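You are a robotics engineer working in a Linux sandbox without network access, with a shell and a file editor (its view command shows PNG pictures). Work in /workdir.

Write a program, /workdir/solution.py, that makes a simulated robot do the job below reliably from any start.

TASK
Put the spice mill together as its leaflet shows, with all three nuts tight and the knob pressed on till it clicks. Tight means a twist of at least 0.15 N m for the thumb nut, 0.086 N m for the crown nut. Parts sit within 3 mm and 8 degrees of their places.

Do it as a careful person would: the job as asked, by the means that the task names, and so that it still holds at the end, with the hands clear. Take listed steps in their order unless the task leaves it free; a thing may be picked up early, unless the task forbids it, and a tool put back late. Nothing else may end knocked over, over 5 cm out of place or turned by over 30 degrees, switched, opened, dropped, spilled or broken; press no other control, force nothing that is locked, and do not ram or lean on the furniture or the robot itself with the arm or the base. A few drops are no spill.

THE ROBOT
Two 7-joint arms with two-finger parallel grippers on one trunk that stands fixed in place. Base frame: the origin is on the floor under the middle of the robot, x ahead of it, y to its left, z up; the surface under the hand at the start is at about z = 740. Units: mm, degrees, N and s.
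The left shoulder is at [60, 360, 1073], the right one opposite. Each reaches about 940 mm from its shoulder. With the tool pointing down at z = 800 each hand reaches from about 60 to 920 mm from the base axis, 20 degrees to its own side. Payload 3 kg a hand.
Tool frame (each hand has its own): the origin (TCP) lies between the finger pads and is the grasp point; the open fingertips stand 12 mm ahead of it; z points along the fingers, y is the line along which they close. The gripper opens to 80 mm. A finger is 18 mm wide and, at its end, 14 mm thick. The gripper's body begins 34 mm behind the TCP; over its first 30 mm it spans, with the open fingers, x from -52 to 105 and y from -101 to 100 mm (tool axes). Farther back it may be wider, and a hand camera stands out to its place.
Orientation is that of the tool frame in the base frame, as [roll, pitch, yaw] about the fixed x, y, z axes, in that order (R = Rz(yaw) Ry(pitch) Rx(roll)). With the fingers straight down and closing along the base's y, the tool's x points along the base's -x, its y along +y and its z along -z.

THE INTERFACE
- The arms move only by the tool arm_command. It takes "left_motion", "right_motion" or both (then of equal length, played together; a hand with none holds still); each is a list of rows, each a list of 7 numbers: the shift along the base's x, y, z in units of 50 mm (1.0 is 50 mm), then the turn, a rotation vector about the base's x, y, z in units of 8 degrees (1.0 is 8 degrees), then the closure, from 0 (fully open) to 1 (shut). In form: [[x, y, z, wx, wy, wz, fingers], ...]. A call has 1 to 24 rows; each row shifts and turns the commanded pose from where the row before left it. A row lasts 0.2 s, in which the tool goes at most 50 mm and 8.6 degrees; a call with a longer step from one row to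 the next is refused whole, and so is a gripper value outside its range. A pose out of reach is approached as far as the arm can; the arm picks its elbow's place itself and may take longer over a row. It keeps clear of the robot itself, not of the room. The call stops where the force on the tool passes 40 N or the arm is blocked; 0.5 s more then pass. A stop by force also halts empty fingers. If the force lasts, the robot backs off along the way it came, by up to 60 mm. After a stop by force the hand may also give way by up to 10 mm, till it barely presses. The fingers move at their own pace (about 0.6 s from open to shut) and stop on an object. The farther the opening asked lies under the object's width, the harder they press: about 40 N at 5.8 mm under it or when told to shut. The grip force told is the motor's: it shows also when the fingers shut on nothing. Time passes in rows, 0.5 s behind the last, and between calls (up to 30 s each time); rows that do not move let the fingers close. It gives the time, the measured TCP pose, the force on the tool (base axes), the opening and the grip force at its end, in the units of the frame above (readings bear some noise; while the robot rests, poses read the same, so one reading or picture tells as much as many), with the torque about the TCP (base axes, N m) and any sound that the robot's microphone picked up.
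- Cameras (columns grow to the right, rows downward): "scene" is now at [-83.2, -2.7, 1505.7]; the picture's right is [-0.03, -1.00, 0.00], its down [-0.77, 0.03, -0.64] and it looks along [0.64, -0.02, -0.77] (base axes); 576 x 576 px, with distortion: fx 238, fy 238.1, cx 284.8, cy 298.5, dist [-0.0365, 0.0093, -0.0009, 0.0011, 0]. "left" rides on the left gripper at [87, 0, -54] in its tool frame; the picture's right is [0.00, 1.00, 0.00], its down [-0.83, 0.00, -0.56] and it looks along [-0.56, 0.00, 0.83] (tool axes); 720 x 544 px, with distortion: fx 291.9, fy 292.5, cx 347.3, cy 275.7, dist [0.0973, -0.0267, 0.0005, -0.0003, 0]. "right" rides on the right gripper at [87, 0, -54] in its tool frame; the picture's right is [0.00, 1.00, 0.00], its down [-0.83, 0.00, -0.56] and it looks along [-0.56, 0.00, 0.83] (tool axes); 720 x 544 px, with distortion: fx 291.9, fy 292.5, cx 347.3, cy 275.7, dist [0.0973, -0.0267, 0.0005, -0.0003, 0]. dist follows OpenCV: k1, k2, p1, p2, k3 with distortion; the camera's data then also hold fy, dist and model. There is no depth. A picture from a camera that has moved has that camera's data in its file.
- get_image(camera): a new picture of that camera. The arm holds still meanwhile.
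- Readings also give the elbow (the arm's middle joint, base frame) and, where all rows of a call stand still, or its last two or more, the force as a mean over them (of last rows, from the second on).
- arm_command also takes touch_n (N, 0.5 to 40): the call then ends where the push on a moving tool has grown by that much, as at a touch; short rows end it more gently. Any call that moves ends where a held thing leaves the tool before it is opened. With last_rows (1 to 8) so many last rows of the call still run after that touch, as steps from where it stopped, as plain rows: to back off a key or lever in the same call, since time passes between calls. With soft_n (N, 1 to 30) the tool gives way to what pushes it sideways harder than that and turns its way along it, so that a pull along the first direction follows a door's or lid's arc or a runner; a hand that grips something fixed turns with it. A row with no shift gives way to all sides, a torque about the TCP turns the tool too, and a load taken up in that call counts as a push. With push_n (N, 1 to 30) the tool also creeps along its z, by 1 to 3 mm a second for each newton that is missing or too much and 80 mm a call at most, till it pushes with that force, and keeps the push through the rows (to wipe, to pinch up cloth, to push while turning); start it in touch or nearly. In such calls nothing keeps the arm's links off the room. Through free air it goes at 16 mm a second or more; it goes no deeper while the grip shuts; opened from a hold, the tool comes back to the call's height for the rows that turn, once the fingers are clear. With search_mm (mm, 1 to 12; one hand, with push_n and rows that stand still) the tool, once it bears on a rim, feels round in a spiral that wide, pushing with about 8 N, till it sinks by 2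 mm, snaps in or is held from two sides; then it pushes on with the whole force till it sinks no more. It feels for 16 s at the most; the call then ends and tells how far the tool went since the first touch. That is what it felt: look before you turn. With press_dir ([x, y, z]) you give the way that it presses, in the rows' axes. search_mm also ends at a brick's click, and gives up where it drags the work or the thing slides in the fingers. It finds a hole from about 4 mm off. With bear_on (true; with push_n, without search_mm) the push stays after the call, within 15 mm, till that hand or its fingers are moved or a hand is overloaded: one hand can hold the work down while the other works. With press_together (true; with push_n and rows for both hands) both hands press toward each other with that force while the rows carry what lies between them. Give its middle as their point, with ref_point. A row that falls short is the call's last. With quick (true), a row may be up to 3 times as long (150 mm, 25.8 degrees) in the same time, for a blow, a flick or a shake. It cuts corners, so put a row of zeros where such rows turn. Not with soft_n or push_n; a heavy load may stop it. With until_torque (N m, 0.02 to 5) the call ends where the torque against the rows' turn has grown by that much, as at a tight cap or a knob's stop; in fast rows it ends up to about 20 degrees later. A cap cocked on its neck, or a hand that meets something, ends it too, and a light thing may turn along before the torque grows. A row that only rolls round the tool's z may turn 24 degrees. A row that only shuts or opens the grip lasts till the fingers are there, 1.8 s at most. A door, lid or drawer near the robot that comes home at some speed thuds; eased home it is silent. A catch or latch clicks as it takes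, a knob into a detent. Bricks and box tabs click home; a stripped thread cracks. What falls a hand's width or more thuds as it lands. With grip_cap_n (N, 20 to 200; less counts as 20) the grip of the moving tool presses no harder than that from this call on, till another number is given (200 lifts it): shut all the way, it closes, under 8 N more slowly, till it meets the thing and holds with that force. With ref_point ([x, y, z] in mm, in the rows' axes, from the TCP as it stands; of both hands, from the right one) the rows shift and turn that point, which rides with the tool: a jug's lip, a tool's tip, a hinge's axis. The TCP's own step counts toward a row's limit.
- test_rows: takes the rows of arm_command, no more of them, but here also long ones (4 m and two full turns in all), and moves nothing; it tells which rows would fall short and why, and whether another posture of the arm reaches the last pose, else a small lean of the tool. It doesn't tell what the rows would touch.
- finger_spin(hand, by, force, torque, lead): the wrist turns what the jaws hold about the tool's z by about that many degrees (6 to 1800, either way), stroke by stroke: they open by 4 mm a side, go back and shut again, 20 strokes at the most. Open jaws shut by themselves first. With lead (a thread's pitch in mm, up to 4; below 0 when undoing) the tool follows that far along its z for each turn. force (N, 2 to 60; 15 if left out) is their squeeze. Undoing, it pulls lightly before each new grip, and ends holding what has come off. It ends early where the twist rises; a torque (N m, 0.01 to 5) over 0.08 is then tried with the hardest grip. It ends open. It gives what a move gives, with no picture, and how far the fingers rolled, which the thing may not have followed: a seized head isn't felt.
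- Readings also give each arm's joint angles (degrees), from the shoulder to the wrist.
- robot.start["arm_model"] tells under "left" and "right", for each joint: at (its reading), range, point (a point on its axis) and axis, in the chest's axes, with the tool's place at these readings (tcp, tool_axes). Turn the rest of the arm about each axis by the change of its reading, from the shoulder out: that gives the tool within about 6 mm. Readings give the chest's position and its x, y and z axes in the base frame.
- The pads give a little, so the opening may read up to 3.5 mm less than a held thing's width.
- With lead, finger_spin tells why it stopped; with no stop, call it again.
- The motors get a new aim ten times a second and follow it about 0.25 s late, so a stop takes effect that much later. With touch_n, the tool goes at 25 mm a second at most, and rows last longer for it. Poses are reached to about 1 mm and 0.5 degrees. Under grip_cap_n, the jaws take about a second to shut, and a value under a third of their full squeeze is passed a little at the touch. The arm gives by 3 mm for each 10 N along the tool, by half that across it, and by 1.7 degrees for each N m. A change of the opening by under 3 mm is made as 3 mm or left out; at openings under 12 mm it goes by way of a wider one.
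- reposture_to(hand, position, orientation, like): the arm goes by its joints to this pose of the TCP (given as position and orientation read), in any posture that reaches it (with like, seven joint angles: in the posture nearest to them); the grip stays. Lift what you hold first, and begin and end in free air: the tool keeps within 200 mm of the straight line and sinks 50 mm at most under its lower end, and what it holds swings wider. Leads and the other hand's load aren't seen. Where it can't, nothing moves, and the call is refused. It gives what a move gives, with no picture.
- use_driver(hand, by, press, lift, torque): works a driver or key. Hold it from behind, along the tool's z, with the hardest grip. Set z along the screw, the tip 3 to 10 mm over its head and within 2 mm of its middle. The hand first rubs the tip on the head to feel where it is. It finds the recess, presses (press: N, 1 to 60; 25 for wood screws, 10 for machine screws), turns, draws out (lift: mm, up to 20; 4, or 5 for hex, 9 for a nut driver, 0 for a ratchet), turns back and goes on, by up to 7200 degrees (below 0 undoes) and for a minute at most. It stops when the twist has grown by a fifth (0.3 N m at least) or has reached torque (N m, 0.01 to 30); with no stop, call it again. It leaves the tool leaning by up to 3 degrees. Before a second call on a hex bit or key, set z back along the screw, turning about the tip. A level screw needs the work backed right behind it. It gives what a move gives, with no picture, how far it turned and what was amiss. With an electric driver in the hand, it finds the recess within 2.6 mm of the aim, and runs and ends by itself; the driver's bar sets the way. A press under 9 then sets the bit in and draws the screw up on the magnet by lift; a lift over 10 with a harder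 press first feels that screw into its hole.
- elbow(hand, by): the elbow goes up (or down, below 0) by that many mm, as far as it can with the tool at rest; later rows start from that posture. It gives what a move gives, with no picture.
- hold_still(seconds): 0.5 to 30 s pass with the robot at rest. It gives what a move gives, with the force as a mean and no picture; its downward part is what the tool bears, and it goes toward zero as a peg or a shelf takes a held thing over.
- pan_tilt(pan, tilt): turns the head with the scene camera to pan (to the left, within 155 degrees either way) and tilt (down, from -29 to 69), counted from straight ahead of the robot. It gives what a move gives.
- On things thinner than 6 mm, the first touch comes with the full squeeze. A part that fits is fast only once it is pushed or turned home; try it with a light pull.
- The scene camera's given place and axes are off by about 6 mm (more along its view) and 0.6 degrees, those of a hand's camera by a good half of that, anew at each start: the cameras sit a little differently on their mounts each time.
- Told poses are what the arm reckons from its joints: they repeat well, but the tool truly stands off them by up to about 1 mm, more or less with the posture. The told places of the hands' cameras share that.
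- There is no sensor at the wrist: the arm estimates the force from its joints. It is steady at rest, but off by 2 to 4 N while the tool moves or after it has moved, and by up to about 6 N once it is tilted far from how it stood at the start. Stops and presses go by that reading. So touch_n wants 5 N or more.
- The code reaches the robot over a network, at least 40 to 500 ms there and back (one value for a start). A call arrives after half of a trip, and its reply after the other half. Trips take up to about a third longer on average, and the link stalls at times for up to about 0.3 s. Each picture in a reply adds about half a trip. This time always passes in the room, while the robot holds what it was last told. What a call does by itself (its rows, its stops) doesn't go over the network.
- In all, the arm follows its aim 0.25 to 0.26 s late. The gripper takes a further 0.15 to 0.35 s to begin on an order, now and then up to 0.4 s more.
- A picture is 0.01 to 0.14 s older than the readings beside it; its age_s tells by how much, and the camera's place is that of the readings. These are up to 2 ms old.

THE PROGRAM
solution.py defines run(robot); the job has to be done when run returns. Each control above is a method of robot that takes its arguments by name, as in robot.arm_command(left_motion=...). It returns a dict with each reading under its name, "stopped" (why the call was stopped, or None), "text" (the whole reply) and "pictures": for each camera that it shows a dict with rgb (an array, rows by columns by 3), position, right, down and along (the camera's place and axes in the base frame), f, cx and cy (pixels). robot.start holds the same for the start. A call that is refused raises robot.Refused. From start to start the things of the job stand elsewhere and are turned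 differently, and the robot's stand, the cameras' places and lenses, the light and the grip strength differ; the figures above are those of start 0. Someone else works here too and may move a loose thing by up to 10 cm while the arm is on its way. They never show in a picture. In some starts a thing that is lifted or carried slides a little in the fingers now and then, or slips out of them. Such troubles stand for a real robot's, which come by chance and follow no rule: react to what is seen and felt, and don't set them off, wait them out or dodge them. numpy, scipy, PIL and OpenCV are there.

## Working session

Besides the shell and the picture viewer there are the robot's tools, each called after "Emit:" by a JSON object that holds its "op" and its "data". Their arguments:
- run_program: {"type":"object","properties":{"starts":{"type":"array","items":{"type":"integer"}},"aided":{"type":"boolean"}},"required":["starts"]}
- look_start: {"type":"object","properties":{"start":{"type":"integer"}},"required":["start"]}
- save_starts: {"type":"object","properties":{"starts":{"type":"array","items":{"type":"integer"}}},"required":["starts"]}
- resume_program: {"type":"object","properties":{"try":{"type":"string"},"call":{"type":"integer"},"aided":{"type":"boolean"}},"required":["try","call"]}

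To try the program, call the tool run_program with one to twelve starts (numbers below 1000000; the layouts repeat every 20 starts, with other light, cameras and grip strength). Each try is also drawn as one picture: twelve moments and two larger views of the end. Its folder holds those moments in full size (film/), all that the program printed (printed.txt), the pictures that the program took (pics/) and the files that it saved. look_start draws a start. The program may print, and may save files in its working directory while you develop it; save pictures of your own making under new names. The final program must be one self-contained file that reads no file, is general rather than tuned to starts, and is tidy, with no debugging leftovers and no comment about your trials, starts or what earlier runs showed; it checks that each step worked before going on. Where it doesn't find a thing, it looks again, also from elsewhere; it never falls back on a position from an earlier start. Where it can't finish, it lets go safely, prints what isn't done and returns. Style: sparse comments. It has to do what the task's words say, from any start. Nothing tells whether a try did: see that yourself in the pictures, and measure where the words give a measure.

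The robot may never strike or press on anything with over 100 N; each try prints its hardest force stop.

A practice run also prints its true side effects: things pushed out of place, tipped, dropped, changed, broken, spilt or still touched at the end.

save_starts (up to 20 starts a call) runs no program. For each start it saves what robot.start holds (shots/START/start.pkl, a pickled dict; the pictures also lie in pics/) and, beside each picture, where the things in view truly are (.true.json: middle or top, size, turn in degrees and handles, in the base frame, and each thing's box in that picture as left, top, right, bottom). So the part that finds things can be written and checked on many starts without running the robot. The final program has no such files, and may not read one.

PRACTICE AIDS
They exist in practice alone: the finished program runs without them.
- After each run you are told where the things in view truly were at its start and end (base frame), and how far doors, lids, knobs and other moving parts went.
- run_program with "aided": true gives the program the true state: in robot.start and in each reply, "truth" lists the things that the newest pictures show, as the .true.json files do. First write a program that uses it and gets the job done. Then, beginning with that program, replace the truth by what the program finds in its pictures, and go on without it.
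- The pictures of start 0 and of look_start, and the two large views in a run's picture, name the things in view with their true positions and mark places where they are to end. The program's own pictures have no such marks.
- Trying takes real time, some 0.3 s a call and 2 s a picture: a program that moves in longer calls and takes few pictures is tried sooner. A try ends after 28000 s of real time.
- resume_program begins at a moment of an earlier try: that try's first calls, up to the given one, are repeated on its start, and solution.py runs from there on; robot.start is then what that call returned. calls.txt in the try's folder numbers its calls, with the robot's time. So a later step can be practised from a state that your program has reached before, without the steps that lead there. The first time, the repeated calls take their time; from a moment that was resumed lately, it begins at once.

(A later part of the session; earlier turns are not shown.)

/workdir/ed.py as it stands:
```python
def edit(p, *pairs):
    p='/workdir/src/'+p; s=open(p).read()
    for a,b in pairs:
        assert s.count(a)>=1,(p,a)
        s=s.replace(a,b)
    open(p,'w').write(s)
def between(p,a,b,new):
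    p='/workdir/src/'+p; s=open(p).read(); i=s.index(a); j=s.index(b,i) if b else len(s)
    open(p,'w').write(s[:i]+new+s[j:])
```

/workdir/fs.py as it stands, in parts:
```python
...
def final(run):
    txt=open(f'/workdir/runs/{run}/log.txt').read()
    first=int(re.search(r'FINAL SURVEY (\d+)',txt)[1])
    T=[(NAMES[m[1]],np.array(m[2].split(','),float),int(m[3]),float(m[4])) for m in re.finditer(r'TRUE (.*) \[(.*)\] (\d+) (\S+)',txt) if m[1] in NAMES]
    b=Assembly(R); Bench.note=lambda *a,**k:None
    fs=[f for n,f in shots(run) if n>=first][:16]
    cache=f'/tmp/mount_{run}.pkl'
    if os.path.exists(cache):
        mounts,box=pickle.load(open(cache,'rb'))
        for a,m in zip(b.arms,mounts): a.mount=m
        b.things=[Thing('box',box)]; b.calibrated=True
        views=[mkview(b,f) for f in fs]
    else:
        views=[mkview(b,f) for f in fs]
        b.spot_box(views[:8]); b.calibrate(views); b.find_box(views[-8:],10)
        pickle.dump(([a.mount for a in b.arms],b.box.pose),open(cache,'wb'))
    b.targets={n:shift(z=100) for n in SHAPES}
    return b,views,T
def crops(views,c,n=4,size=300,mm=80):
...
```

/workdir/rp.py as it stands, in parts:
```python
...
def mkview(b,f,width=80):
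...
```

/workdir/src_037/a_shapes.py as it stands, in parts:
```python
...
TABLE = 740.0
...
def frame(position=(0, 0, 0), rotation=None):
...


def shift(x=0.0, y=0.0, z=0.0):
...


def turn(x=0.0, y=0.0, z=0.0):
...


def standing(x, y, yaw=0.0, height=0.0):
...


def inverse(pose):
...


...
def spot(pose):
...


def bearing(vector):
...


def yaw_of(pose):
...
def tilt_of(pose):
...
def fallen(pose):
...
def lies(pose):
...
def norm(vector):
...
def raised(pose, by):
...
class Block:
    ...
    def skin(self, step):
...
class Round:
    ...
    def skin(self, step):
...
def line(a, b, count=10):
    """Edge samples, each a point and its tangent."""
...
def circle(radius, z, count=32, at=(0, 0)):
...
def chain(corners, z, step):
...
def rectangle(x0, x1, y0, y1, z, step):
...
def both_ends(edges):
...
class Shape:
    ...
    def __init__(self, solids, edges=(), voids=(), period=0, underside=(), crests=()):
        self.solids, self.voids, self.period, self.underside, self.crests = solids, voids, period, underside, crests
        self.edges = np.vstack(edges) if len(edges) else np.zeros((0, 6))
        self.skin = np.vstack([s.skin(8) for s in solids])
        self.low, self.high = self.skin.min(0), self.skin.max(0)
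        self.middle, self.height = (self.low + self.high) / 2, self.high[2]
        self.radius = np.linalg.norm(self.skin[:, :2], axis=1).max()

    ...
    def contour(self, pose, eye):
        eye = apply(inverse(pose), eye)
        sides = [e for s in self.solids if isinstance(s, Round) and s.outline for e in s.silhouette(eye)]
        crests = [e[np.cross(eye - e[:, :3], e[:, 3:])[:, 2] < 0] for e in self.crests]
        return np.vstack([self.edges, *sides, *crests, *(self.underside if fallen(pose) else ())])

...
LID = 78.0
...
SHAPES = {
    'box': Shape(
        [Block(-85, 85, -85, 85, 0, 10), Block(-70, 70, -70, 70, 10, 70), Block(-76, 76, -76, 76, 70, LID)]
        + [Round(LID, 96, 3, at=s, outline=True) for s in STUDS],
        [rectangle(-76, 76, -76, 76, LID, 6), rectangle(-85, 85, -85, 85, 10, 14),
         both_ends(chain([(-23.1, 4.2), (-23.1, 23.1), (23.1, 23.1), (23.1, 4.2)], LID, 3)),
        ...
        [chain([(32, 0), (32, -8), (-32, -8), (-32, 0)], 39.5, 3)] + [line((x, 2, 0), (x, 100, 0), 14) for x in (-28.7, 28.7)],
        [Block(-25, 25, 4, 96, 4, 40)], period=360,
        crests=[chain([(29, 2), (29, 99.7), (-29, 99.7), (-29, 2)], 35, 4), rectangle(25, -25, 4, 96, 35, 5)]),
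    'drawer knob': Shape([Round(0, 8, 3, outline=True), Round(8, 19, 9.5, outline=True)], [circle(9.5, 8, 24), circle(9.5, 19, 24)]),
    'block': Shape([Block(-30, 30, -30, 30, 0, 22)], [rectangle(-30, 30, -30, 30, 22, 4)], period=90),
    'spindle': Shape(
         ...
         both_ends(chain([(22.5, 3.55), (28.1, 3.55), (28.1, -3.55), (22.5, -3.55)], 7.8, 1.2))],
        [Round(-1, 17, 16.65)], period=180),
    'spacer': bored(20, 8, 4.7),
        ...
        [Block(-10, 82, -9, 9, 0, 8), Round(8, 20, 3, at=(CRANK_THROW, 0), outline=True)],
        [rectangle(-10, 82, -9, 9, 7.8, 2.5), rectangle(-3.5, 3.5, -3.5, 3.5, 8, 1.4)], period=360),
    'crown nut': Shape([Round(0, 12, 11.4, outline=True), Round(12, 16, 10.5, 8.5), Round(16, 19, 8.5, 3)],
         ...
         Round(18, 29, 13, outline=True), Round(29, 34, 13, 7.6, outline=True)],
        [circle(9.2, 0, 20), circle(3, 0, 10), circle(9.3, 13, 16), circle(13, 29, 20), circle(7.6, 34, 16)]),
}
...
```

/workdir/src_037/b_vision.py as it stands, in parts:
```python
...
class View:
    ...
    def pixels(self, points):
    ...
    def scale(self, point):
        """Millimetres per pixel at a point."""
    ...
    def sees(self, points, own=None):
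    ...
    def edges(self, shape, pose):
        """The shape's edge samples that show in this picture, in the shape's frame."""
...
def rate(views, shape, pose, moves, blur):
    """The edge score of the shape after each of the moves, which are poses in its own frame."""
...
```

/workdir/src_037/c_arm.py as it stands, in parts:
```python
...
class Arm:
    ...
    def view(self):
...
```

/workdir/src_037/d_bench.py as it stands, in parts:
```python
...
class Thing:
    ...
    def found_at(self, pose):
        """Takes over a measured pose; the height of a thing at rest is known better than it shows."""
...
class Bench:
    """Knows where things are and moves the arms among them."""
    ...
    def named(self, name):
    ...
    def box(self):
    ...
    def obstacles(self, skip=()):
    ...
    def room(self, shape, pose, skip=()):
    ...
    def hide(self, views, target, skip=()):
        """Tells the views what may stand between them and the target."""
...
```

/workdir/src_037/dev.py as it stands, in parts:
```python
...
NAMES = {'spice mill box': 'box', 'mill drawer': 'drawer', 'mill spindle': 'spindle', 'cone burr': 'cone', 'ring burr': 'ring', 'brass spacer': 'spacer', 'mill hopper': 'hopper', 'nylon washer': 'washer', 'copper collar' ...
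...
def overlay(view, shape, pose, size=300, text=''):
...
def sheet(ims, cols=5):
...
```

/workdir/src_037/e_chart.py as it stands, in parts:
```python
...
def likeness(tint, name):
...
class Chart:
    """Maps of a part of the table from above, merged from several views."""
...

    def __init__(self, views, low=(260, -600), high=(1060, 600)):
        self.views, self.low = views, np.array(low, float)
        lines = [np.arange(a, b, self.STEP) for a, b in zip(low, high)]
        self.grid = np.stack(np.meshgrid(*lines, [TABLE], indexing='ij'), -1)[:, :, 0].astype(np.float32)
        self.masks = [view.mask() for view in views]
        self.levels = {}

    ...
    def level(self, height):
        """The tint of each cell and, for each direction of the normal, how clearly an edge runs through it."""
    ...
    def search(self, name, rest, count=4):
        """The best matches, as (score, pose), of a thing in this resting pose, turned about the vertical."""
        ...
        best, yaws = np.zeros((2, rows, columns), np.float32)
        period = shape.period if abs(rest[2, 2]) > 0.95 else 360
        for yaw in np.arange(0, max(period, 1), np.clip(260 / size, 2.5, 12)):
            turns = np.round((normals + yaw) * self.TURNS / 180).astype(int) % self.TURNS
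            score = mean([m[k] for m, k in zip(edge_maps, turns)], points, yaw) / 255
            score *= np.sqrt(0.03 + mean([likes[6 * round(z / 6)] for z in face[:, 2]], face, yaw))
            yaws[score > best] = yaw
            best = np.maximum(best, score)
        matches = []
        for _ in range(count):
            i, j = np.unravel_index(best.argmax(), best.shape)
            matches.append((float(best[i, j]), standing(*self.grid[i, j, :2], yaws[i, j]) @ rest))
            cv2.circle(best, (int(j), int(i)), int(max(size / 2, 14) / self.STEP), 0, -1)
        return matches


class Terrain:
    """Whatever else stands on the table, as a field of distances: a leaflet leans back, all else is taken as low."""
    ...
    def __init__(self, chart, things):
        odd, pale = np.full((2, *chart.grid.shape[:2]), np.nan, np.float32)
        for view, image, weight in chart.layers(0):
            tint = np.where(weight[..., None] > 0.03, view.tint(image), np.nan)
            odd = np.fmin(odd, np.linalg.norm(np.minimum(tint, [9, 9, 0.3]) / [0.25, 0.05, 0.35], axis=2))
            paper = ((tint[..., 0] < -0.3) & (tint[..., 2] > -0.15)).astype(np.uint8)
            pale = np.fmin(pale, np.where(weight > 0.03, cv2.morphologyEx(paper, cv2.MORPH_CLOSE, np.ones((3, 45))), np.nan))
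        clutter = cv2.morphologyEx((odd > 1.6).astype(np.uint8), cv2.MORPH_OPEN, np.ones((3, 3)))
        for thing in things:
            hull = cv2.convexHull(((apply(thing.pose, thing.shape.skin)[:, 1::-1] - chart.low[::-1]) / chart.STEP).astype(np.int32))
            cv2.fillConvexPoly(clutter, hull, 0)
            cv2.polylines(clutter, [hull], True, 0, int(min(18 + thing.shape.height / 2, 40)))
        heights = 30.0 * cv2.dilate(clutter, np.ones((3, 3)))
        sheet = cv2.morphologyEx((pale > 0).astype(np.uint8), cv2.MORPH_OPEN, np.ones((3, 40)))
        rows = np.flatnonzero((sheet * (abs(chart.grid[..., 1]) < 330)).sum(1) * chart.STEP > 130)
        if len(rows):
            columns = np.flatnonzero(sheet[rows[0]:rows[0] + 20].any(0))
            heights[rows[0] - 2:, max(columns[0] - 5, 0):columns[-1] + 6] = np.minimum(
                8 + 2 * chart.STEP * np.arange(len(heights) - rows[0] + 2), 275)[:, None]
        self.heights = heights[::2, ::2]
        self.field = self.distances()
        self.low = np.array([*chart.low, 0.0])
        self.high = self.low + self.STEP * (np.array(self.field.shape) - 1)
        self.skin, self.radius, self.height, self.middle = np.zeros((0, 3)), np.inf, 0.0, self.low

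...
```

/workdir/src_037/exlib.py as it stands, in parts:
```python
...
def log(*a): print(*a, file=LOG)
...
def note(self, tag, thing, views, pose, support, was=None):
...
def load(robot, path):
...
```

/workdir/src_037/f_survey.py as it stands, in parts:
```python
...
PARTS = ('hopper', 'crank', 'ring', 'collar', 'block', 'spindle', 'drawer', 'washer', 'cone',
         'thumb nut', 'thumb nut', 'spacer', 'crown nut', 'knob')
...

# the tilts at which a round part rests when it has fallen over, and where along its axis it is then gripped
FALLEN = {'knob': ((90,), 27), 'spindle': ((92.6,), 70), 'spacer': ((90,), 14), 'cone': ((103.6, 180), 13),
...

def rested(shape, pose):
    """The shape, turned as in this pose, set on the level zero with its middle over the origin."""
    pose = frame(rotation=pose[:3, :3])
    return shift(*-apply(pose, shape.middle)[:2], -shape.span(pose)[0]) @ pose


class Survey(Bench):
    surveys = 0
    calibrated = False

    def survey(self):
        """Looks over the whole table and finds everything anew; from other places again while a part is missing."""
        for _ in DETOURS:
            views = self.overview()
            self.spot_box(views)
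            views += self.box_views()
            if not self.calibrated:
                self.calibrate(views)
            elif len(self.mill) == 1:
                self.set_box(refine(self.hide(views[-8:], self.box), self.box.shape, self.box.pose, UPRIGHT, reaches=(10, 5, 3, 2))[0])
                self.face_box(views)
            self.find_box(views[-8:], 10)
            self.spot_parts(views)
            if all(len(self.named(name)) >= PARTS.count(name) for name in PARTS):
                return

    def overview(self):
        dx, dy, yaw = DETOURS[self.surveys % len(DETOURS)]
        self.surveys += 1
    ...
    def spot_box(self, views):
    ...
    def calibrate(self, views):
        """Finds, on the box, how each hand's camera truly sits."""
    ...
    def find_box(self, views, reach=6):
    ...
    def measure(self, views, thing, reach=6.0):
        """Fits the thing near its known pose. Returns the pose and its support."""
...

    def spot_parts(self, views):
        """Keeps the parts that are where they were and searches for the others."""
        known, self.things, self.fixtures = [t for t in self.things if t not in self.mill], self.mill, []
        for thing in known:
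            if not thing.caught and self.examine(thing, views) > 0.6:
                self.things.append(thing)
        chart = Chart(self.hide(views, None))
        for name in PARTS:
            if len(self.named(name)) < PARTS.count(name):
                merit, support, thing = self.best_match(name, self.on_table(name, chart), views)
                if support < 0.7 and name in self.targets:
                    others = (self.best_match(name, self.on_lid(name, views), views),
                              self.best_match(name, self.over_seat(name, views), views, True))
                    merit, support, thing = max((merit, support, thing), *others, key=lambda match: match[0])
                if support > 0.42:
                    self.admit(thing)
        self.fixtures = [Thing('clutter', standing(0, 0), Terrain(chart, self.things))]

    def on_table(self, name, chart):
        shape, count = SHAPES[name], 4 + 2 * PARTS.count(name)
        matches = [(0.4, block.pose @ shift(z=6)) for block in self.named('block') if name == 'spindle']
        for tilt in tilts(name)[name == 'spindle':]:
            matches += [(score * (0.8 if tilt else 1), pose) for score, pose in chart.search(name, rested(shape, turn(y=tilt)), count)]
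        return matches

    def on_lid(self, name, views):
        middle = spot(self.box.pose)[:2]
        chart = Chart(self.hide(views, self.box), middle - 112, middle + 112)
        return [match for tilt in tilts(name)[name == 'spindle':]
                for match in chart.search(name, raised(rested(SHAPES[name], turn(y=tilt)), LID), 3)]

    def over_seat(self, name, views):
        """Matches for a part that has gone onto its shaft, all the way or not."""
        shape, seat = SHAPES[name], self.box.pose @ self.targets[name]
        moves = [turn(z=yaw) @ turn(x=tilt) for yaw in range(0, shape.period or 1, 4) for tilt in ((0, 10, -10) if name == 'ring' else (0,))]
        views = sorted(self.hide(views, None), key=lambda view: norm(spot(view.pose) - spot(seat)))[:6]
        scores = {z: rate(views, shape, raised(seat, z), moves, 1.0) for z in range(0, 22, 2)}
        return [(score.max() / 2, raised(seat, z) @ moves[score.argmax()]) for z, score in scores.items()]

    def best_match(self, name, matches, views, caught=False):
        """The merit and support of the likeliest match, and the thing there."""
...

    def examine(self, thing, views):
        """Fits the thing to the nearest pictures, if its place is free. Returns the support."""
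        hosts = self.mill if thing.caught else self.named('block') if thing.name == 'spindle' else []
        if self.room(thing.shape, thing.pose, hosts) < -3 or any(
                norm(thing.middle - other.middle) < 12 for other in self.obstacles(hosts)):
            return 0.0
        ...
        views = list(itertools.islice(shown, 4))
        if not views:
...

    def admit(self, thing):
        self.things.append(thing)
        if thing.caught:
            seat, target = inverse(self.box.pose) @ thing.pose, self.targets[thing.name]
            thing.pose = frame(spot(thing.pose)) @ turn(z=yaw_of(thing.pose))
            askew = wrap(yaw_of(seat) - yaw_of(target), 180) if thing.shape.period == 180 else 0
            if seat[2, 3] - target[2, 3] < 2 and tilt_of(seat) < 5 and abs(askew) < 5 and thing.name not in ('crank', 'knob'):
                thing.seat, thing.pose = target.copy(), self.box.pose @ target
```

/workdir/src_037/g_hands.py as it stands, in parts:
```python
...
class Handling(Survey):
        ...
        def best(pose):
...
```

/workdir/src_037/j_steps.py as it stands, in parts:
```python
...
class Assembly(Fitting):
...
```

View /workdir/pics/t.png

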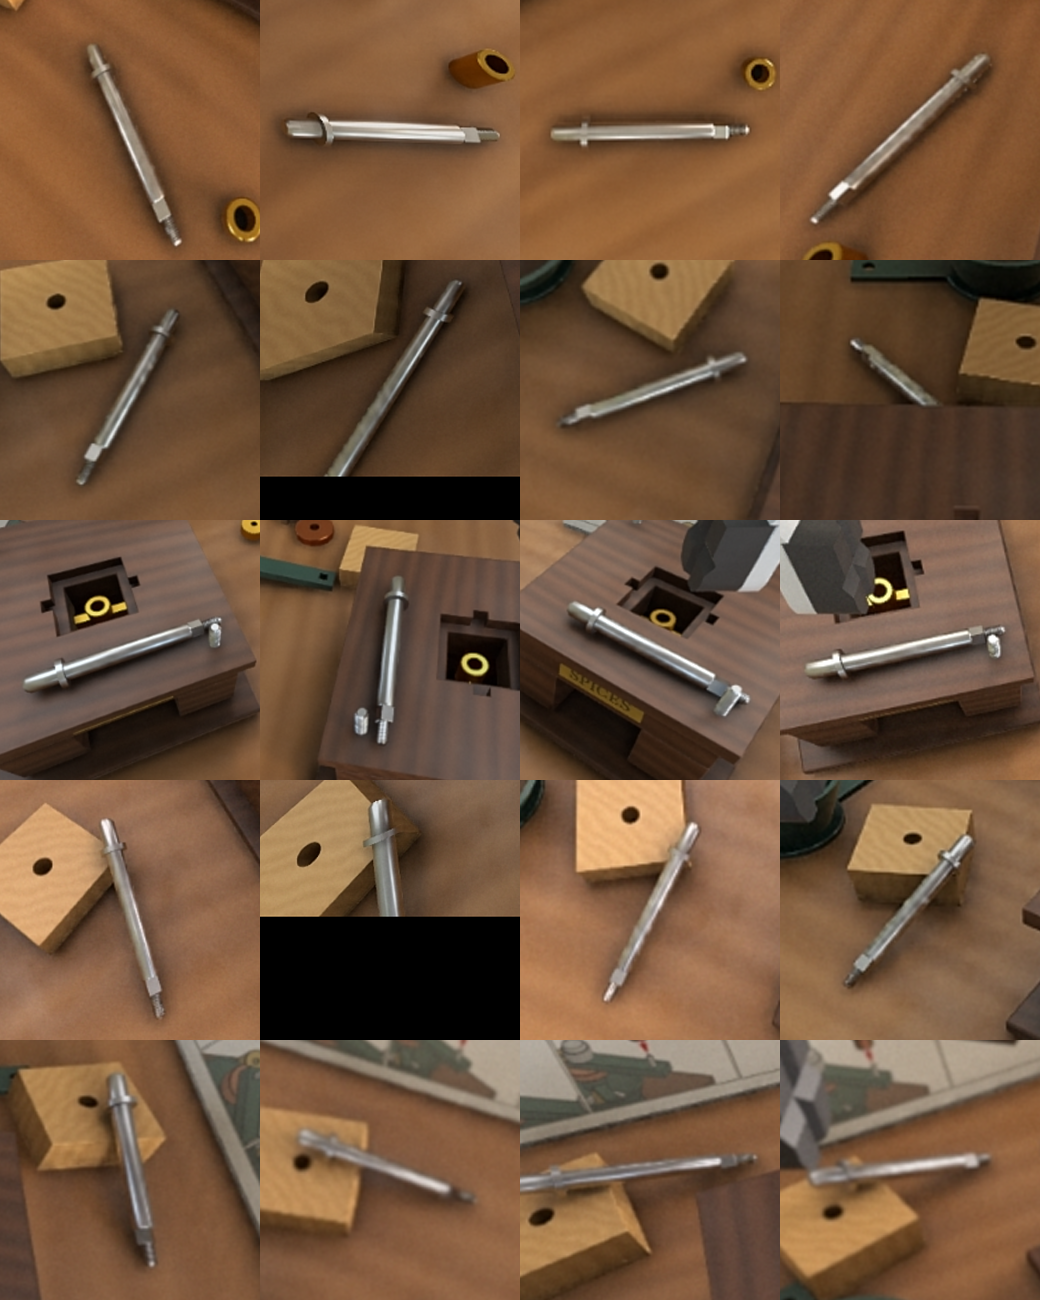

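```bash
cd /workdir; python3 - <<'E'
from fs import *
for s in (1,9):
    b,views,T=final(f'037_start{s}')
    c=[t for t in T if t[0]=='spindle'][0]; print(s,c)
    chart=Chart(b.hide(views,None))
    sh=SHAPES['spindle']
    for sc,p in chart.search('spindle',rested(sh,turn(y=92.6)),12):
        t=Thing('spindle',p); print(round(sc,2),t.middle,bearing(p[:3,2]),round(b.examine(t,views),2),t.middle)
    tint=chart.level(6)[0][64:-64,64:-64].astype(np.float32)
    im=np.dstack([np.clip(128+tint[...,k]*g,0,255) for k,g in ((0,150),(1,600),(2,120))]).astype(np.uint8)
    lk=(likeness(tint,'spindle')*255).astype(np.uint8)
    cv2.imwrite(f'pics/t{s}.png',np.hstack([im,np.dstack([lk]*3)])[::-1,::-1])
cv2.imwrite('pics/t.png',np.vstack([cv2.imread(f'pics/t{s}.png') for s in (1,9)]))
E
```

```text
1 ('spindle', array([476.,  38., 746.]), 93, -19.0)
0.37 [814.   100.   745.97] -88.19503784179686 0.43 [814.85  98.8  745.97]
0.37 [814.    74.   745.97] 85.56822204589845 0.34 [815.05  72.47 745.97]
0.35 [814.    48.   745.97] 85.56822204589845 0.45 [814.64  47.91 745.97]
0.35 [812.   124.   745.97] 90.60164642333984 0.43 [814.28 125.48 745.97]
0.34 [812.   150.   745.97] 90.60164642333984 0.47 [815.2  146.41 745.97]
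0.33 [814.    22.   745.97] -88.19503784179686 0.39 [813.96  25.3  745.97]
0.32 [812.   176.   745.97] 90.60164642333984 0.45 [815.46 172.85 745.97]
0.32 [814.   -22.   745.97] -88.19503784179686 0.41 [813.69 -19.94 745.97]
0.31 [476.    40.   745.97] -118.39559936523439 0.47 [475.7   38.75 745.97]
0.29 [812.   -46.   745.97] 90.60164642333984 0.51 [814.02 -45.9  745.97]
0.28 [808.   -74.   745.97] 85.56822204589845 0.29 [804.92 -71.84 745.97]
0.27 [ 808.   -108.    745.97] -88.19503784179686 0.4 [ 814.18 -105.3   745.97]
9 ('spindle', array([688., 196., 746.]), 93, -125.0)
0.38 [870.   136.   745.97] -88.19503784179686 0.46 [871.13 136.93 745.97]
0.38 [870.   100.   745.97] -88.19503784179686 0.53 [871.6   95.08 745.97]
0.37 [870.   164.   745.97] 90.60164642333984 0.49 [870.82 161.34 745.97]
0.36 [870.    72.   745.97] -88.19503784179686 0.47 [871.51  71.88 745.97]
0.36 [872.    28.   745.97] -88.19503784179686 0.47 [872.44  28.   745.97]
0.34 [868.   188.   745.97] 90.60164642333984 0.44 [870.74 192.53 745.97]
0.34 [872.     2.   745.97] 90.60164642333984 0.56 [872.54   2.99 745.97]
0.33 [690.   194.   745.97] 130.86904907226562 0.58 [688.79 195.32 745.97]
0.33 [872.   -42.   745.97] 90.60164642333984 0.55 [873.41 -41.06 745.97]
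0.32 [874.   -66.   745.97] -88.19503784179686 0.57 [874.08 -65.47 745.97]
0.31 [868.   238.   745.97] 90.60164642333984 0.57 [870.56 237.88 745.97]
0.3 [870.   212.   745.97] 90.60164642333984 0.48 [869.88 212.72 745.97]
```

View /workdir/pics/t.png

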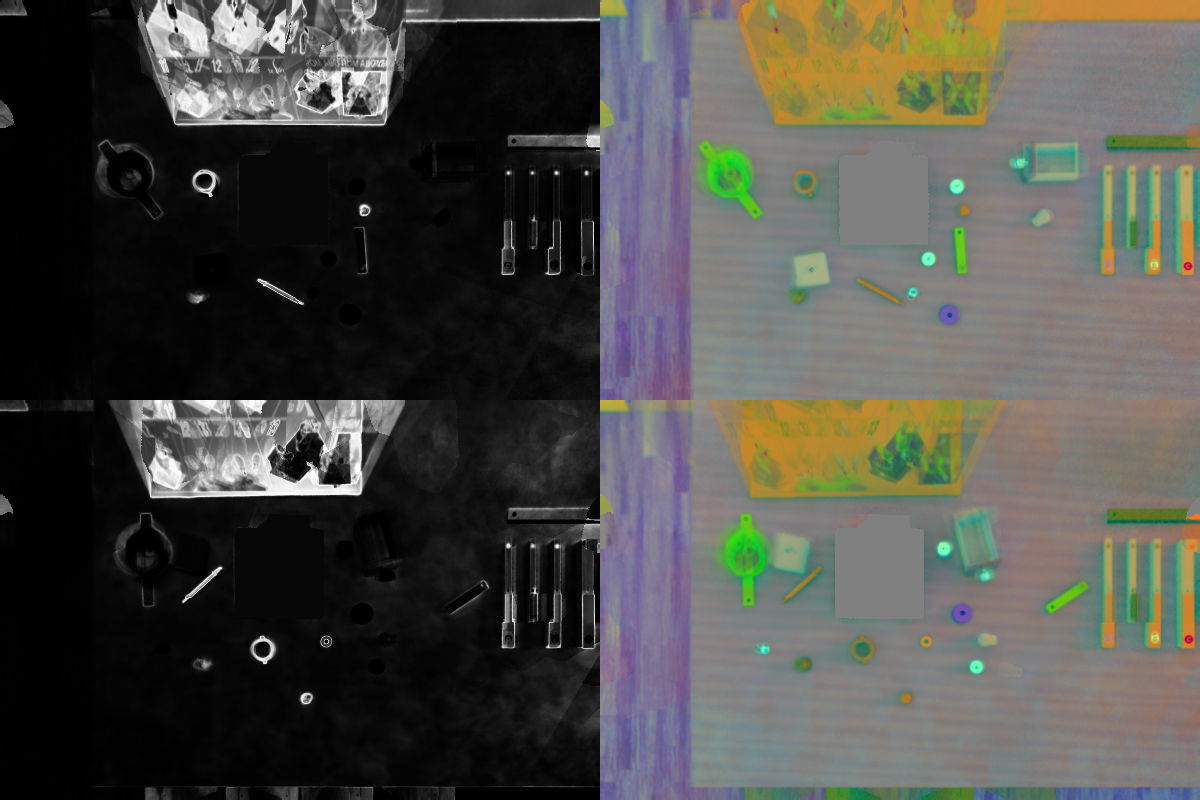

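```bash
cd /workdir; grep -h "^DROP" runs/037_start{4,5,7}/log.txt | grep -v ", 0)\]" | cut -c1-150; python3 - <<'E'
from fs import *
ims=[]
for s,n,mm in ((10,'drawer',100),(8,'drawer',90),(10,'crank',60),(2,'crank',60),(6,'ring',45),(8,'knob',40),(0,'ring',45),(2,'spacer',30)):
    b,views,T=final(f'037_start{s}')
    c=[t for t in T if t[0]==n][0]; print(s,c)
    ims+=crops(views,c[1],3,200,mm)
cv2.imwrite('pics/t.png',sheet(ims,6))
E
```

```text
DROP spindle from [753.  69.] at [640.   5. 244.] [([750.0, -40.0, 746.0], 93)]
DROP drawer from [ 506. -211.] at [ 547. -111.  231.] [([522.0, -220.0, 771.0], 90)]
DROP washer from [ 414. -313.] at [ 480. -195.  232.] []
DROP cone from [535. 139.] at [547.  68. 231.] []
DROP thumb nut from [ 655. -410.] at [ 605. -204.  231.] []
DROP spacer from [440. 233.] at [440. 233. 230.] []
DROP crown nut from [ 782. -221.] at [ 658. -118.  231.] []
DROP knob from [ 757. -327.] at [ 727. -268.  232.] []
DROP collar from [584. 131.] at [683.  -3. 228.] []
DROP spindle from [695. 173.] at [683.  -2. 243.] []
DROP drawer from [ 482. -122.] at [682.  -4. 229.] []
DROP cone from [551.  62.] at [617.  30. 228.] []
DROP thumb nut from [ 717. -312.] at [ 702. -180.  230.] []
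DROP thumb nut from [ 823. -214.] at [704. -37. 230.] []
DROP spacer from [596.  17.] at [682.  -1. 229.] []
DROP crown nut from [ 687. -190.] at [ 686. -154.  230.] []
DROP ring from [535. 319.] at [605. 116. 230.] []
DROP spindle from [746. 182.] at [648.  -7. 230.] []
DROP drawer from [ 490. -152.] at [581. -59. 230.] []
DROP cone from [451.   8.] at [491.   5. 230.] []
DROP thumb nut from [ 624. -358.] at [ 627. -314.  230.] []
DROP thumb nut from [487.  75.] at [615.  11. 230.] []
DROP spacer from [425. 104.] at [498.  67. 230.] []
DROP crown nut from [ 719. -182.] at [ 719. -182.  230.] []
DROP knob from [ 559. -222.] at [626. -82. 230.] []
10 ('drawer', array([572., -72., 808.]), 53, -167.0)
8 ('drawer', array([522., -67., 769.]), 18, -98.0)
10 ('crank', array([493.,  46., 749.]), 90, 94.0)
2 ('crank', array([629., 232., 745.]), 171, 176.0)
6 ('ring', array([508., 140., 762.]), 90, 70.0)
8 ('knob', array([478.,  52., 757.]), 180, -112.0)
0 ('ring', array([468.,  99., 751.]), 8, -118.0)
2 ('spacer', array([394., 187., 747.]), 90, -111.0)
```

View /workdir/pics/t.png

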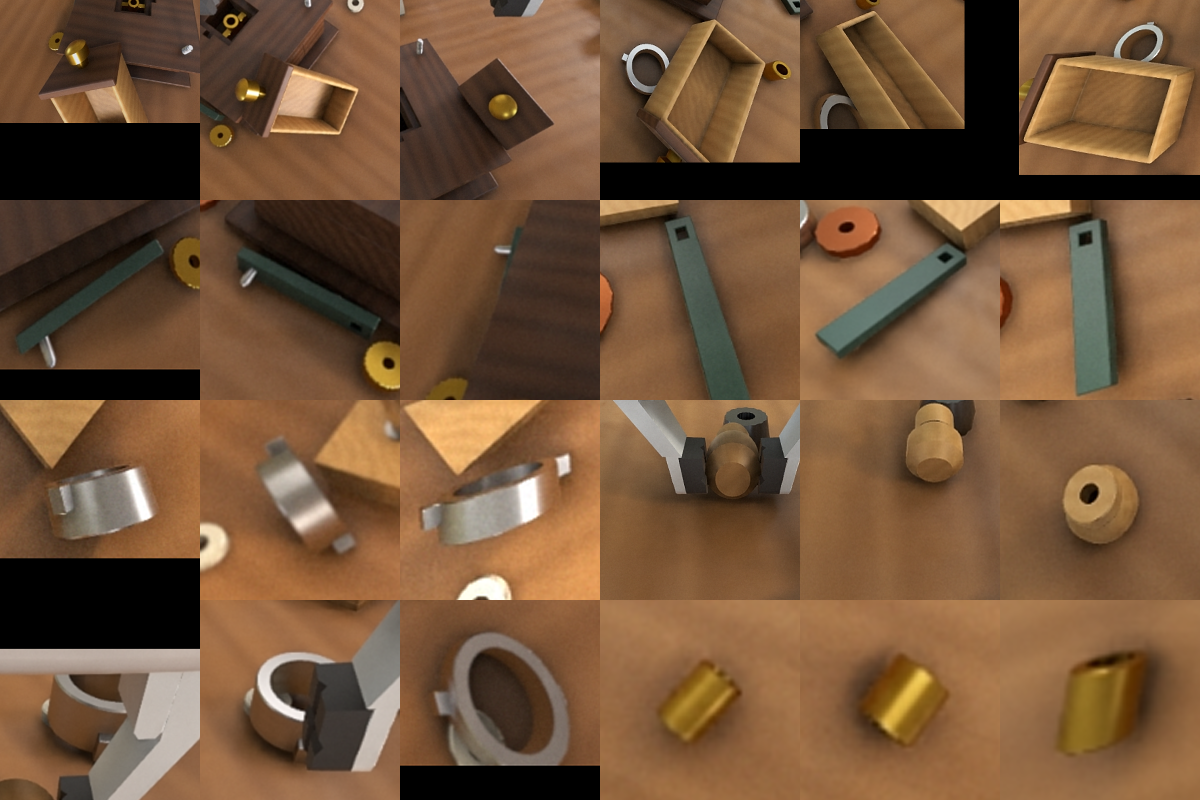

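```bash
cd /workdir; python3 - <<'E'
from ed import *
edit('a_shapes.py',
 ("if isinstance(s, Round) and s.outline for e","if isinstance(s, Round) and (s.outline or lies(pose)) for e"),
 ("        self.middle, self.height = (self.low + self.high) / 2, self.high[2]\n","        self.middle, self.height = (self.low + self.high) / 2, self.high[2]\n"),
 ("""        [Block(-25, 25, 4, 96, 4, 40)], period=360,
""","""        [Block(-25, 25, 4, 96, 4, 40)], period=360,
        underside=[rectangle(-32, 32, -8, 0, 0, 4), line((-29, 100, 0), (29, 100, 0))]
        + [line((s * x, y, 0), (s * x, y, 35)) for x, y in ((32, -8), (32, 0), (29, 100)) for s in (1, -1)],
"""),
 ("""        [Round(-1, 17, 16.65)], period=180),""","""        [Round(-1, 17, 16.65)], period=180,
        underside=[circle(22.2, 0, 44), circle(16.65, 0, 36),
                   both_ends(chain([(22.5, 3.55), (28.1, 3.55), (28.1, -3.55), (22.5, -3.55)], 0.2, 1.2))]),"""),
 ("rectangle(-3.5, 3.5, -3.5, 3.5, 8, 1.4)], period=360),","""rectangle(-3.5, 3.5, -3.5, 3.5, 8, 1.4)], period=360,
        underside=[rectangle(-10, 82, -9, 9, 0.2, 2.5), rectangle(-3.5, 3.5, -3.5, 3.5, 0, 1.4)]
        + [line((x, y, 0), (x, y, 8), 4) for x in (-10, 82) for y in (-9, 9)]),"""),
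 ("circle(13, 29, 20), circle(7.6, 34, 16)]),","circle(13, 29, 20), circle(7.6, 34, 16)],\n        underside=[circle(13, 18, 20)]),"),
)
edit('e_chart.py',
 ("    def __init__(self, views, low=(260, -600), high=(1060, 600)):\n        self.views, self.low = views, np.array(low, float)",
  "    def __init__(self, views, low=(260, -600), high=(1060, 600), taken=None):\n        self.views, self.low, self.taken = views, np.array(low, float), taken"),
 ("        matches = []\n        for _ in range(count):","        if self.taken is not None:\n            best[self.taken] = 0\n        matches = []\n        for _ in range(count):"),
 ("        self.heights = heights[::2, ::2]\n","        self.taken, self.heights = heights > 0, heights[::2, ::2]\n"),
)
between('f_survey.py',"# the tilts at which","def rested",'''# the turns in which a part may come to rest when it has fallen over
FALLEN = {
    'knob': [turn(y=90), turn(y=180)], 'spindle': [turn(y=92.6)], 'spacer': [turn(y=90)], 'crown nut': [turn(y=90)],
    'cone': [turn(y=103.6), turn(y=180)], 'thumb nut': [turn(y=90), turn(y=180)], 'drawer': [turn(y=90), turn(y=-90)],
    'ring': [turn(x=90) @ turn(z=roll) for roll in (-35, 0, 35)] + [turn(x=180)], 'crank': [turn(x=90), turn(x=-90), turn(y=188.2)],
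}


def rests(name):
    return [np.eye(4)] + FALLEN.get(name, [])


''')
E
sed -i 's/fs=\[f for n,f in shots(run) if n>=first\]\[:16\]/fs=[f for f in sorted(glob.glob(f"\/workdir\/runs\/{run}\/pics\/*.png"),key=lambda f:int(os.path.basename(f).split("_")[0])) if "scene" not in f]; F0=[f for f in fs if "\/000_" not in f][:16]; fs=[f for f in fs if int(os.path.basename(f).split("_")[0])>=first]/' fs.py; rm /tmp/mount_*; ls runs/037_start8/pics | grep png | tail -22 | tr '\n' ' '; grep FINAL runs/037_start8/log.txt; tail -50 runs/037_start8/calls.txt | cut -c1-60 | head -20
```

```text
243_scene.png 245_right.png 248_right.png 259_right.png 265_scene.png 267_left.png 269_left.png 271_left.png 273_left.png 276_right.png 278_right.png 281_right.png 283_right.png 285_right.png 288_right.png 290_right.png 292_right.png 296_left.png 298_left.png 300_left.png 302_left.png 303_scene.png FINAL SURVEY 235
222 345.5 s arm_command
223 346.5 s arm_command
224 347.4 s arm_command
225 348.4 s arm_command
226 349.4 s arm_command
227 351.1 s arm_command
228 351.8 s arm_command
229 351.9 s get_image
230 353.1 s arm_command
231 354.5 s arm_command
232 356.6 s arm_command
233 357.7 s elbow
234 362.7 s arm_command
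235 362.8 s get_image
236 365.5 s arm_command
237 365.6 s get_image
238 367.6 s arm_command
239 367.7 s get_image
240 370.0 s arm_command
241 370.1 s get_image
```

```bash
cd /workdir; cat > fs.py <<'E'
from rp import *
import re
def final(run):
    txt=open(f'/workdir/runs/{run}/log.txt').read()
    first=int(re.search(r'FINAL SURVEY (\d+)',txt)[1])
    T=[(NAMES[m[1]],np.array(m[2].split(','),float),int(m[3]),float(m[4])) for m in re.finditer(r'TRUE (.*) \[(.*)\] (\d+) (\S+)',txt) if m[1] in NAMES]
    b=Assembly(R); Bench.note=lambda *a,**k:None
    fs=[f for f in sorted(glob.glob(f"/workdir/runs/{run}/pics/*.png"),key=lambda f:int(os.path.basename(f).split("_")[0])) if "scene" not in f and '/000_' not in f]
    n=sum(1 for l in open(f'/workdir/runs/{run}/calls.txt') if 'get_image' in l and int(l.split()[0])>=first)-1
    cache=f'/tmp/mount_{run}.pkl'
    if not os.path.exists(cache):
        vs=[mkview(b,f) for f in fs[:16]]
        b.spot_box(vs[:8]); b.calibrate(vs); b.find_box(vs[-8:],10); b.spot_parts(vs)
        views=[mkview(b,f) for f in fs[-n:]]; taken=b.fixtures[0].shape.taken; b.things=b.things[:1]
        b.spot_box(views[:8]); b.find_box(views[-8:],10)
        pickle.dump(([a.mount for a in b.arms],b.box.pose,taken),open(cache,'wb'))
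    mounts,box,b.taken=pickle.load(open(cache,'rb'))
    for a,m in zip(b.arms,mounts): a.mount=m
    b.things=[Thing('box',box)]; b.calibrated=True; b.fixtures=[]
    views=[mkview(b,f) for f in fs[-n:]]
    b.targets={n:shift(z=100) for n in SHAPES}
    return b,views,T
def crops(views,c,n=4,size=300,mm=80):
    vs=[v for v in sorted(views,key=lambda v:norm(spot(v.pose)-c)) if v.sees(c[None]).all()][:n]
    out=[]
    for v in vs:
        mid=v.pixels(c); half=mm/v.scale(c); s=size/2/half
        M=np.array([[-s,0,size/2+s*mid[0]],[0,-s,size/2+s*mid[1]]])
        out.append(cv2.warpAffine(np.ascontiguousarray(v.picture['rgb'][...,::-1]),M,(size,size),flags=cv2.INTER_CUBIC))
    while len(out)<n: out.append(np.zeros((size,size,3),np.uint8))
    return out
E
python3 - <<'E'
from ed import *
between('f_survey.py',"    def spot_parts","    def over_seat",'''    def spot_parts(self, views):
        """Keeps the parts that are where they were and searches for the others, first where they show clearly."""
        known, self.things, self.fixtures = [t for t in self.things if t not in self.mill], self.mill, []
        for thing in known:
            if not thing.caught and self.examine(thing, views) > 0.6:
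                self.things.append(thing)
        chart = Chart(self.hide(views, None), taken=self.taken)
        for name in PARTS:
            if len(self.named(name)) < PARTS.count(name):
                matches = self.on_table(name, chart)
                merit, support, thing = self.best_match(name, matches, views)
                if support < 0.7 and self.taken is not None:
                    others = [self.best_match(name, self.on_lid(name, views), views),
                              self.best_match(name, self.leaning(name, matches, views), views, True)]
                    if name in self.targets:
                        others.append(self.best_match(name, self.over_seat(name, views), views, True))
                    merit, support, thing = max((merit, support, thing), *others, key=lambda match: match[0])
                if support > 0.42:
                    self.admit(thing)
        self.fixtures = [Thing('clutter', standing(0, 0), Terrain(chart, self.things))]

    def on_table(self, name, chart):
        shape, count = SHAPES[name], 4 + 2 * PARTS.count(name)
        matches = [(0.4, block.pose @ shift(z=6)) for block in self.named('block') if name == 'spindle']
        for rest in rests(name)[name == 'spindle':]:
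            matches += [(score * (0.8 if fallen(rest) else 1), pose) for score, pose in chart.search(name, rested(shape, rest), count)]
        return matches

    def on_lid(self, name, views):
        middle = spot(self.box.pose)[:2]
        chart = Chart(self.hide(views, self.box), middle - 112, middle + 112)
        return [match for rest in rests(name)[name == 'spindle':]
                for match in chart.search(name, raised(rested(SHAPES[name], rest), LID), 3)]

    def leaning(self, name, matches, views):
        """Matches for a part that leans on another: the best ones on the table, tumbled for as long as they fit better."""
        shape, dice = SHAPES[name], np.random.default_rng(self.surveys)
        things = [Thing(name, pose) for _, pose in sorted(matches, key=lambda match: -match[0])]
        for thing in itertools.islice(filter(self.has_room, things), 5):
            near, size = self.nearest(views, thing), min(norm(shape.high - shape.low) / 6, 14)
            for spread in (1, 1, 0.7, 0.7, 0.5, 0.5, 0.3, 0.3, 0.15, 0.1):
                noise = spread * dice.normal(size=(300, 5)) * np.linspace(0, 1.5, 300)[:, None]
                poses = np.tile(np.eye(4), (len(noise), 1, 1))
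                poses[:, :3, :3] = Rotation.from_rotvec(14 * noise[:, :3], degrees=True).as_matrix() @ thing.pose[:3, :3]
                poses[:, :2, 3] = thing.middle[:2] + size * noise[:, 3:] - poses[:, :2, :3] @ shape.middle
                poses[:, 2, 3] = TABLE - (poses[:, 2, :3] @ shape.skin.T).min(1)
                scores = rate(near, shape, thing.pose, inverse(thing.pose) @ poses, 0.6 + 3 * spread)
                thing.pose = poses[scores.argmax()]
            if min(abs(tilt_of(thing.pose) - tilt_of(rest)) for rest in rests(name)) > 4:
                yield scores.max() / 2, thing.pose

''')
between('f_survey.py',"    def examine","    def admit",'''    def has_room(self, thing):
        hosts = self.mill if thing.caught else self.named('block') if thing.name == 'spindle' else []
        return self.room(thing.shape, thing.pose, hosts) > -3 and all(
            norm(thing.middle - other.middle) > 12 for other in self.obstacles(hosts))

    def nearest(self, views, thing):
        views = sorted(self.hide(views, thing), key=lambda view: norm(spot(view.pose) - spot(thing.pose)))
        return list(itertools.islice((v for v in views if len(v.edges(thing.shape, thing.pose)) > 0.4 * len(thing.shape.edges)), 4))

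    def examine(self, thing, views):
        """Fits the thing to the nearest pictures, if its place is free. Returns the support."""
        views = self.has_room(thing) and self.nearest(views, thing)
        if not views:
            return 0.0
        pose, support = self.measure(views, thing, 12 if thing.name == 'drawer' else 4)
        self.note('spotted', thing, views[:1], pose, support)
        thing.found_at(pose)
        return support

''')
edit('f_survey.py',
 ("    calibrated = False\n","    calibrated = False\n    taken = None\n"),
 ("for name in PARTS):\n                return\n","for name in PARTS):\n                if self.taken is None:\n                    self.taken = self.fixtures[0].shape.taken\n                return\n"),
 ("        if thing.caught:\n            seat, target","        if thing.caught and thing.name in self.targets:\n            seat, target"),
 ("            thing.pose = frame(spot(thing.pose)) @ turn(z=yaw_of(thing.pose))\n",""),
 ("            if seat[2, 3] - target[2, 3] < 2 and tilt_of(seat) < 5","            if norm(spot(seat) - spot(target)) < 2.5 and tilt_of(seat) < 5"),
)
E
cat > fs2.py <<'E'
from fs import *
ims=[]
for s in sys.argv[1:]:
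    b,views,T=final(f'037_start{s}'); t0=time.time()
    sup={}
    Bench.note=lambda self,tag,thing,views,pose,support,was=None: sup.__setitem__(id(thing),(support,thing))
    b.spot_parts(views); print('start',s,len(b.things),round(time.time()-t0))
    for n,c,t,y in T:
        g=[x for x in b.named(n) if norm(x.middle-c)<7 and abs(tilt_of(x.pose)-t)<8]
        if not g or t>3: print('    ',n,c-[0,0,740],t,'ok' if g else 'MISS',[((x.middle-[0,0,740]).round(),round(tilt_of(x.pose)),round(sup[id(x)][0],2),x.caught) for x in b.named(n)])
    for x in b.things[1:]:
        if tilt_of(x.pose)>3 or sup[id(x)][0]<.6:
            if not T: print('    ',x.name,(x.middle-[0,0,740]).round(),round(tilt_of(x.pose)),round(sup[id(x)][0],2),x.caught)
            vs=b.nearest(views,x)
            if vs: ims.append(overlay(vs[0],x.shape,x.pose,200,f'{s} {x.name} {sup[id(x)][0]:.2f}'))
cv2.imwrite(f'pics/t{sys.argv[1]}.png',sheet(ims,6))
E
(python3 fs2.py 0 1 2 4 5 > /tmp/a.txt 2>&1 &  python3 fs2.py 6 7 8 9 10 > /tmp/b.txt 2>&1; wait); cat /tmp/a.txt /tmp/b.txt
```

```text
Still running in the background as job /tmp/bash_jobs.1000/f59e22de3d4a (pid 20735).
```

```bash
sleep 60; cat /tmp/a.txt /tmp/b.txt; top -bn1 | head -12
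```

```text
top - 11:53:20 up 21:22,  0 users,  load average: 3.10, 2.86, 1.71
Tasks: 84 total, 3 running, 81 sleep, 0 d-sleep, 0 stopped, 0 zombie
%Cpu(s):100.0 us,  0.0 sy,  0.0 ni,  0.0 id,  0.0 wa,  0.0 hi,  0.0 si,  0.0 st 
MiB Mem :   3984.7 total,   2765.2 free,   1015.2 used,    442.9 buff/cache     
MiB Swap:      0.0 total,      0.0 free,      0.0 used.   2969.5 avail Mem 

  PID USER      PR  NI    VIRT    RES    SHR S  %CPU  %MEM     TIME+ COMMAND
20741 agent     20   0  831836 377428  52044 R  99.0   9.2  11:10.40 python3.13
20742 agent     20   0  891600 437004  51976 R  94.0  10.7  11:17.89 python3.13
  445 root      20   0   20660  14472   5044 S   9.9   0.4   5:42.46 python3.13
    1 root      10 -10   66416  14304   9960 S   4.9   0.4   4:00.42 process_a+
    2 root      20   0       0      0      0 S   0.0   0.0   0:00.01 kthreadd
```

```bash
cd /workdir; cat /tmp/a.txt /tmp/b.txt; python3 -c "
import cv2,numpy as np
cv2.imwrite('pics/t.png',np.vstack([cv2.imread('pics/t0.png'),cv2.imread('pics/t6.png')]))"
```

```text
start 0 15 122
     ring [468.  99.  11.] 8 ok [(array([468.,  98.,  11.]), 7, 0.85, True)]
     spacer [526.  90.   7.] 90 MISS [(array([ 531., -465.,   10.]), 0, 0.64, False)]
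     collar [528.   0.   4.] 180 MISS [(array([528.,  -1.,   4.]), 0, 0.84, False)]
     knob [396.  31.  13.] 90 ok [(array([397.,  31.,  13.]), 90, 0.59, False)]
start 1 15 98
     spindle [476.  38.   6.] 93 MISS [(array([814., 115.,   6.]), 93, 0.54, False)]
     cone [466. 201.  14.] 100 ok [(array([465., 201.,  13.]), 104, 0.64, False)]
     knob [ 623. -283.   13.] 90 ok [(array([ 622., -283.,   13.]), 90, 0.69, False)]
start 2 14 87
     spindle [720.  96.  84.] 93 MISS []
     spacer [394. 187.   7.] 90 MISS [(array([ 631., -455.,   10.]), 0, 0.67, False)]
     crank [629. 232.   5.] 171 ok [(array([629., 232.,   5.]), 172, 0.89, False)]
     knob [539.   4.  12.] 77 ok [(array([539.,   3.,  13.]), 76, 0.52, True)]
start 4 15 126
     spindle [824. -52.   6.] 93 0.44 False
     drawer [ 523. -221.   32.] 90 0.58 False
     spacer [499. 259.   8.] 90 0.44 False
     knob [ 747. -241.   14.] 73 0.66 True
start 5 15 98
     spindle [864. 161.   6.] 93 0.56 False
     drawer [504. -16.  20.] 0 0.59 False
     washer [ 589. -453.   10.] 72 0.6 True
     spacer [579.   7.   8.] 90 0.46 False
     crown nut [ 687. -187.    9.] 0 0.56 False
     knob [ 755. -140.   13.] 90 0.67 False
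start 6 14 137
     ring [508. 140.  22.] 90 MISS [(array([ 600., -460.,   26.]), 111, 0.5, True)]
     knob [ 757. -142.   13.] 90 MISS []
start 7 15 91
     spindle [813. 234.   6.] 93 0.59 False
     drawer [ 485. -120.   32.] 90 0.64 False
     knob [ 665. -151.   14.] 75 0.56 True
start 8 15 132
     drawer [522. -67.  29.] 18 ok [(array([522., -67.,  27.]), 18, 0.74, True)]
     spindle [646. 183.  19.] 108 MISS [(array([815., 136.,   6.]), 93, 0.61, False)]
     knob [478.  52.  17.] 180 ok [(array([478.,  52.,  17.]), 180, 0.52, False)]
start 9 14 80
     spindle [688. 196.   6.] 93 MISS []
     knob [ 579. -174.   13.] 79 ok [(array([ 580., -173.,   17.]), 78, 0.72, True)]
start 10 14 101
     drawer [572. -72.  68.] 53 MISS []
     spindle [756. 148.  20.] 110 MISS [(array([821.,   8.,   6.]), 93, 0.54, False)]
     crank [493.  46.   9.] 90 ok [(array([492.,  46.,   9.]), 90, 0.7, False)]
     knob [ 628. -355.   13.] 90 ok [(array([ 627., -354.,   13.]), 90, 0.6, False)]
```

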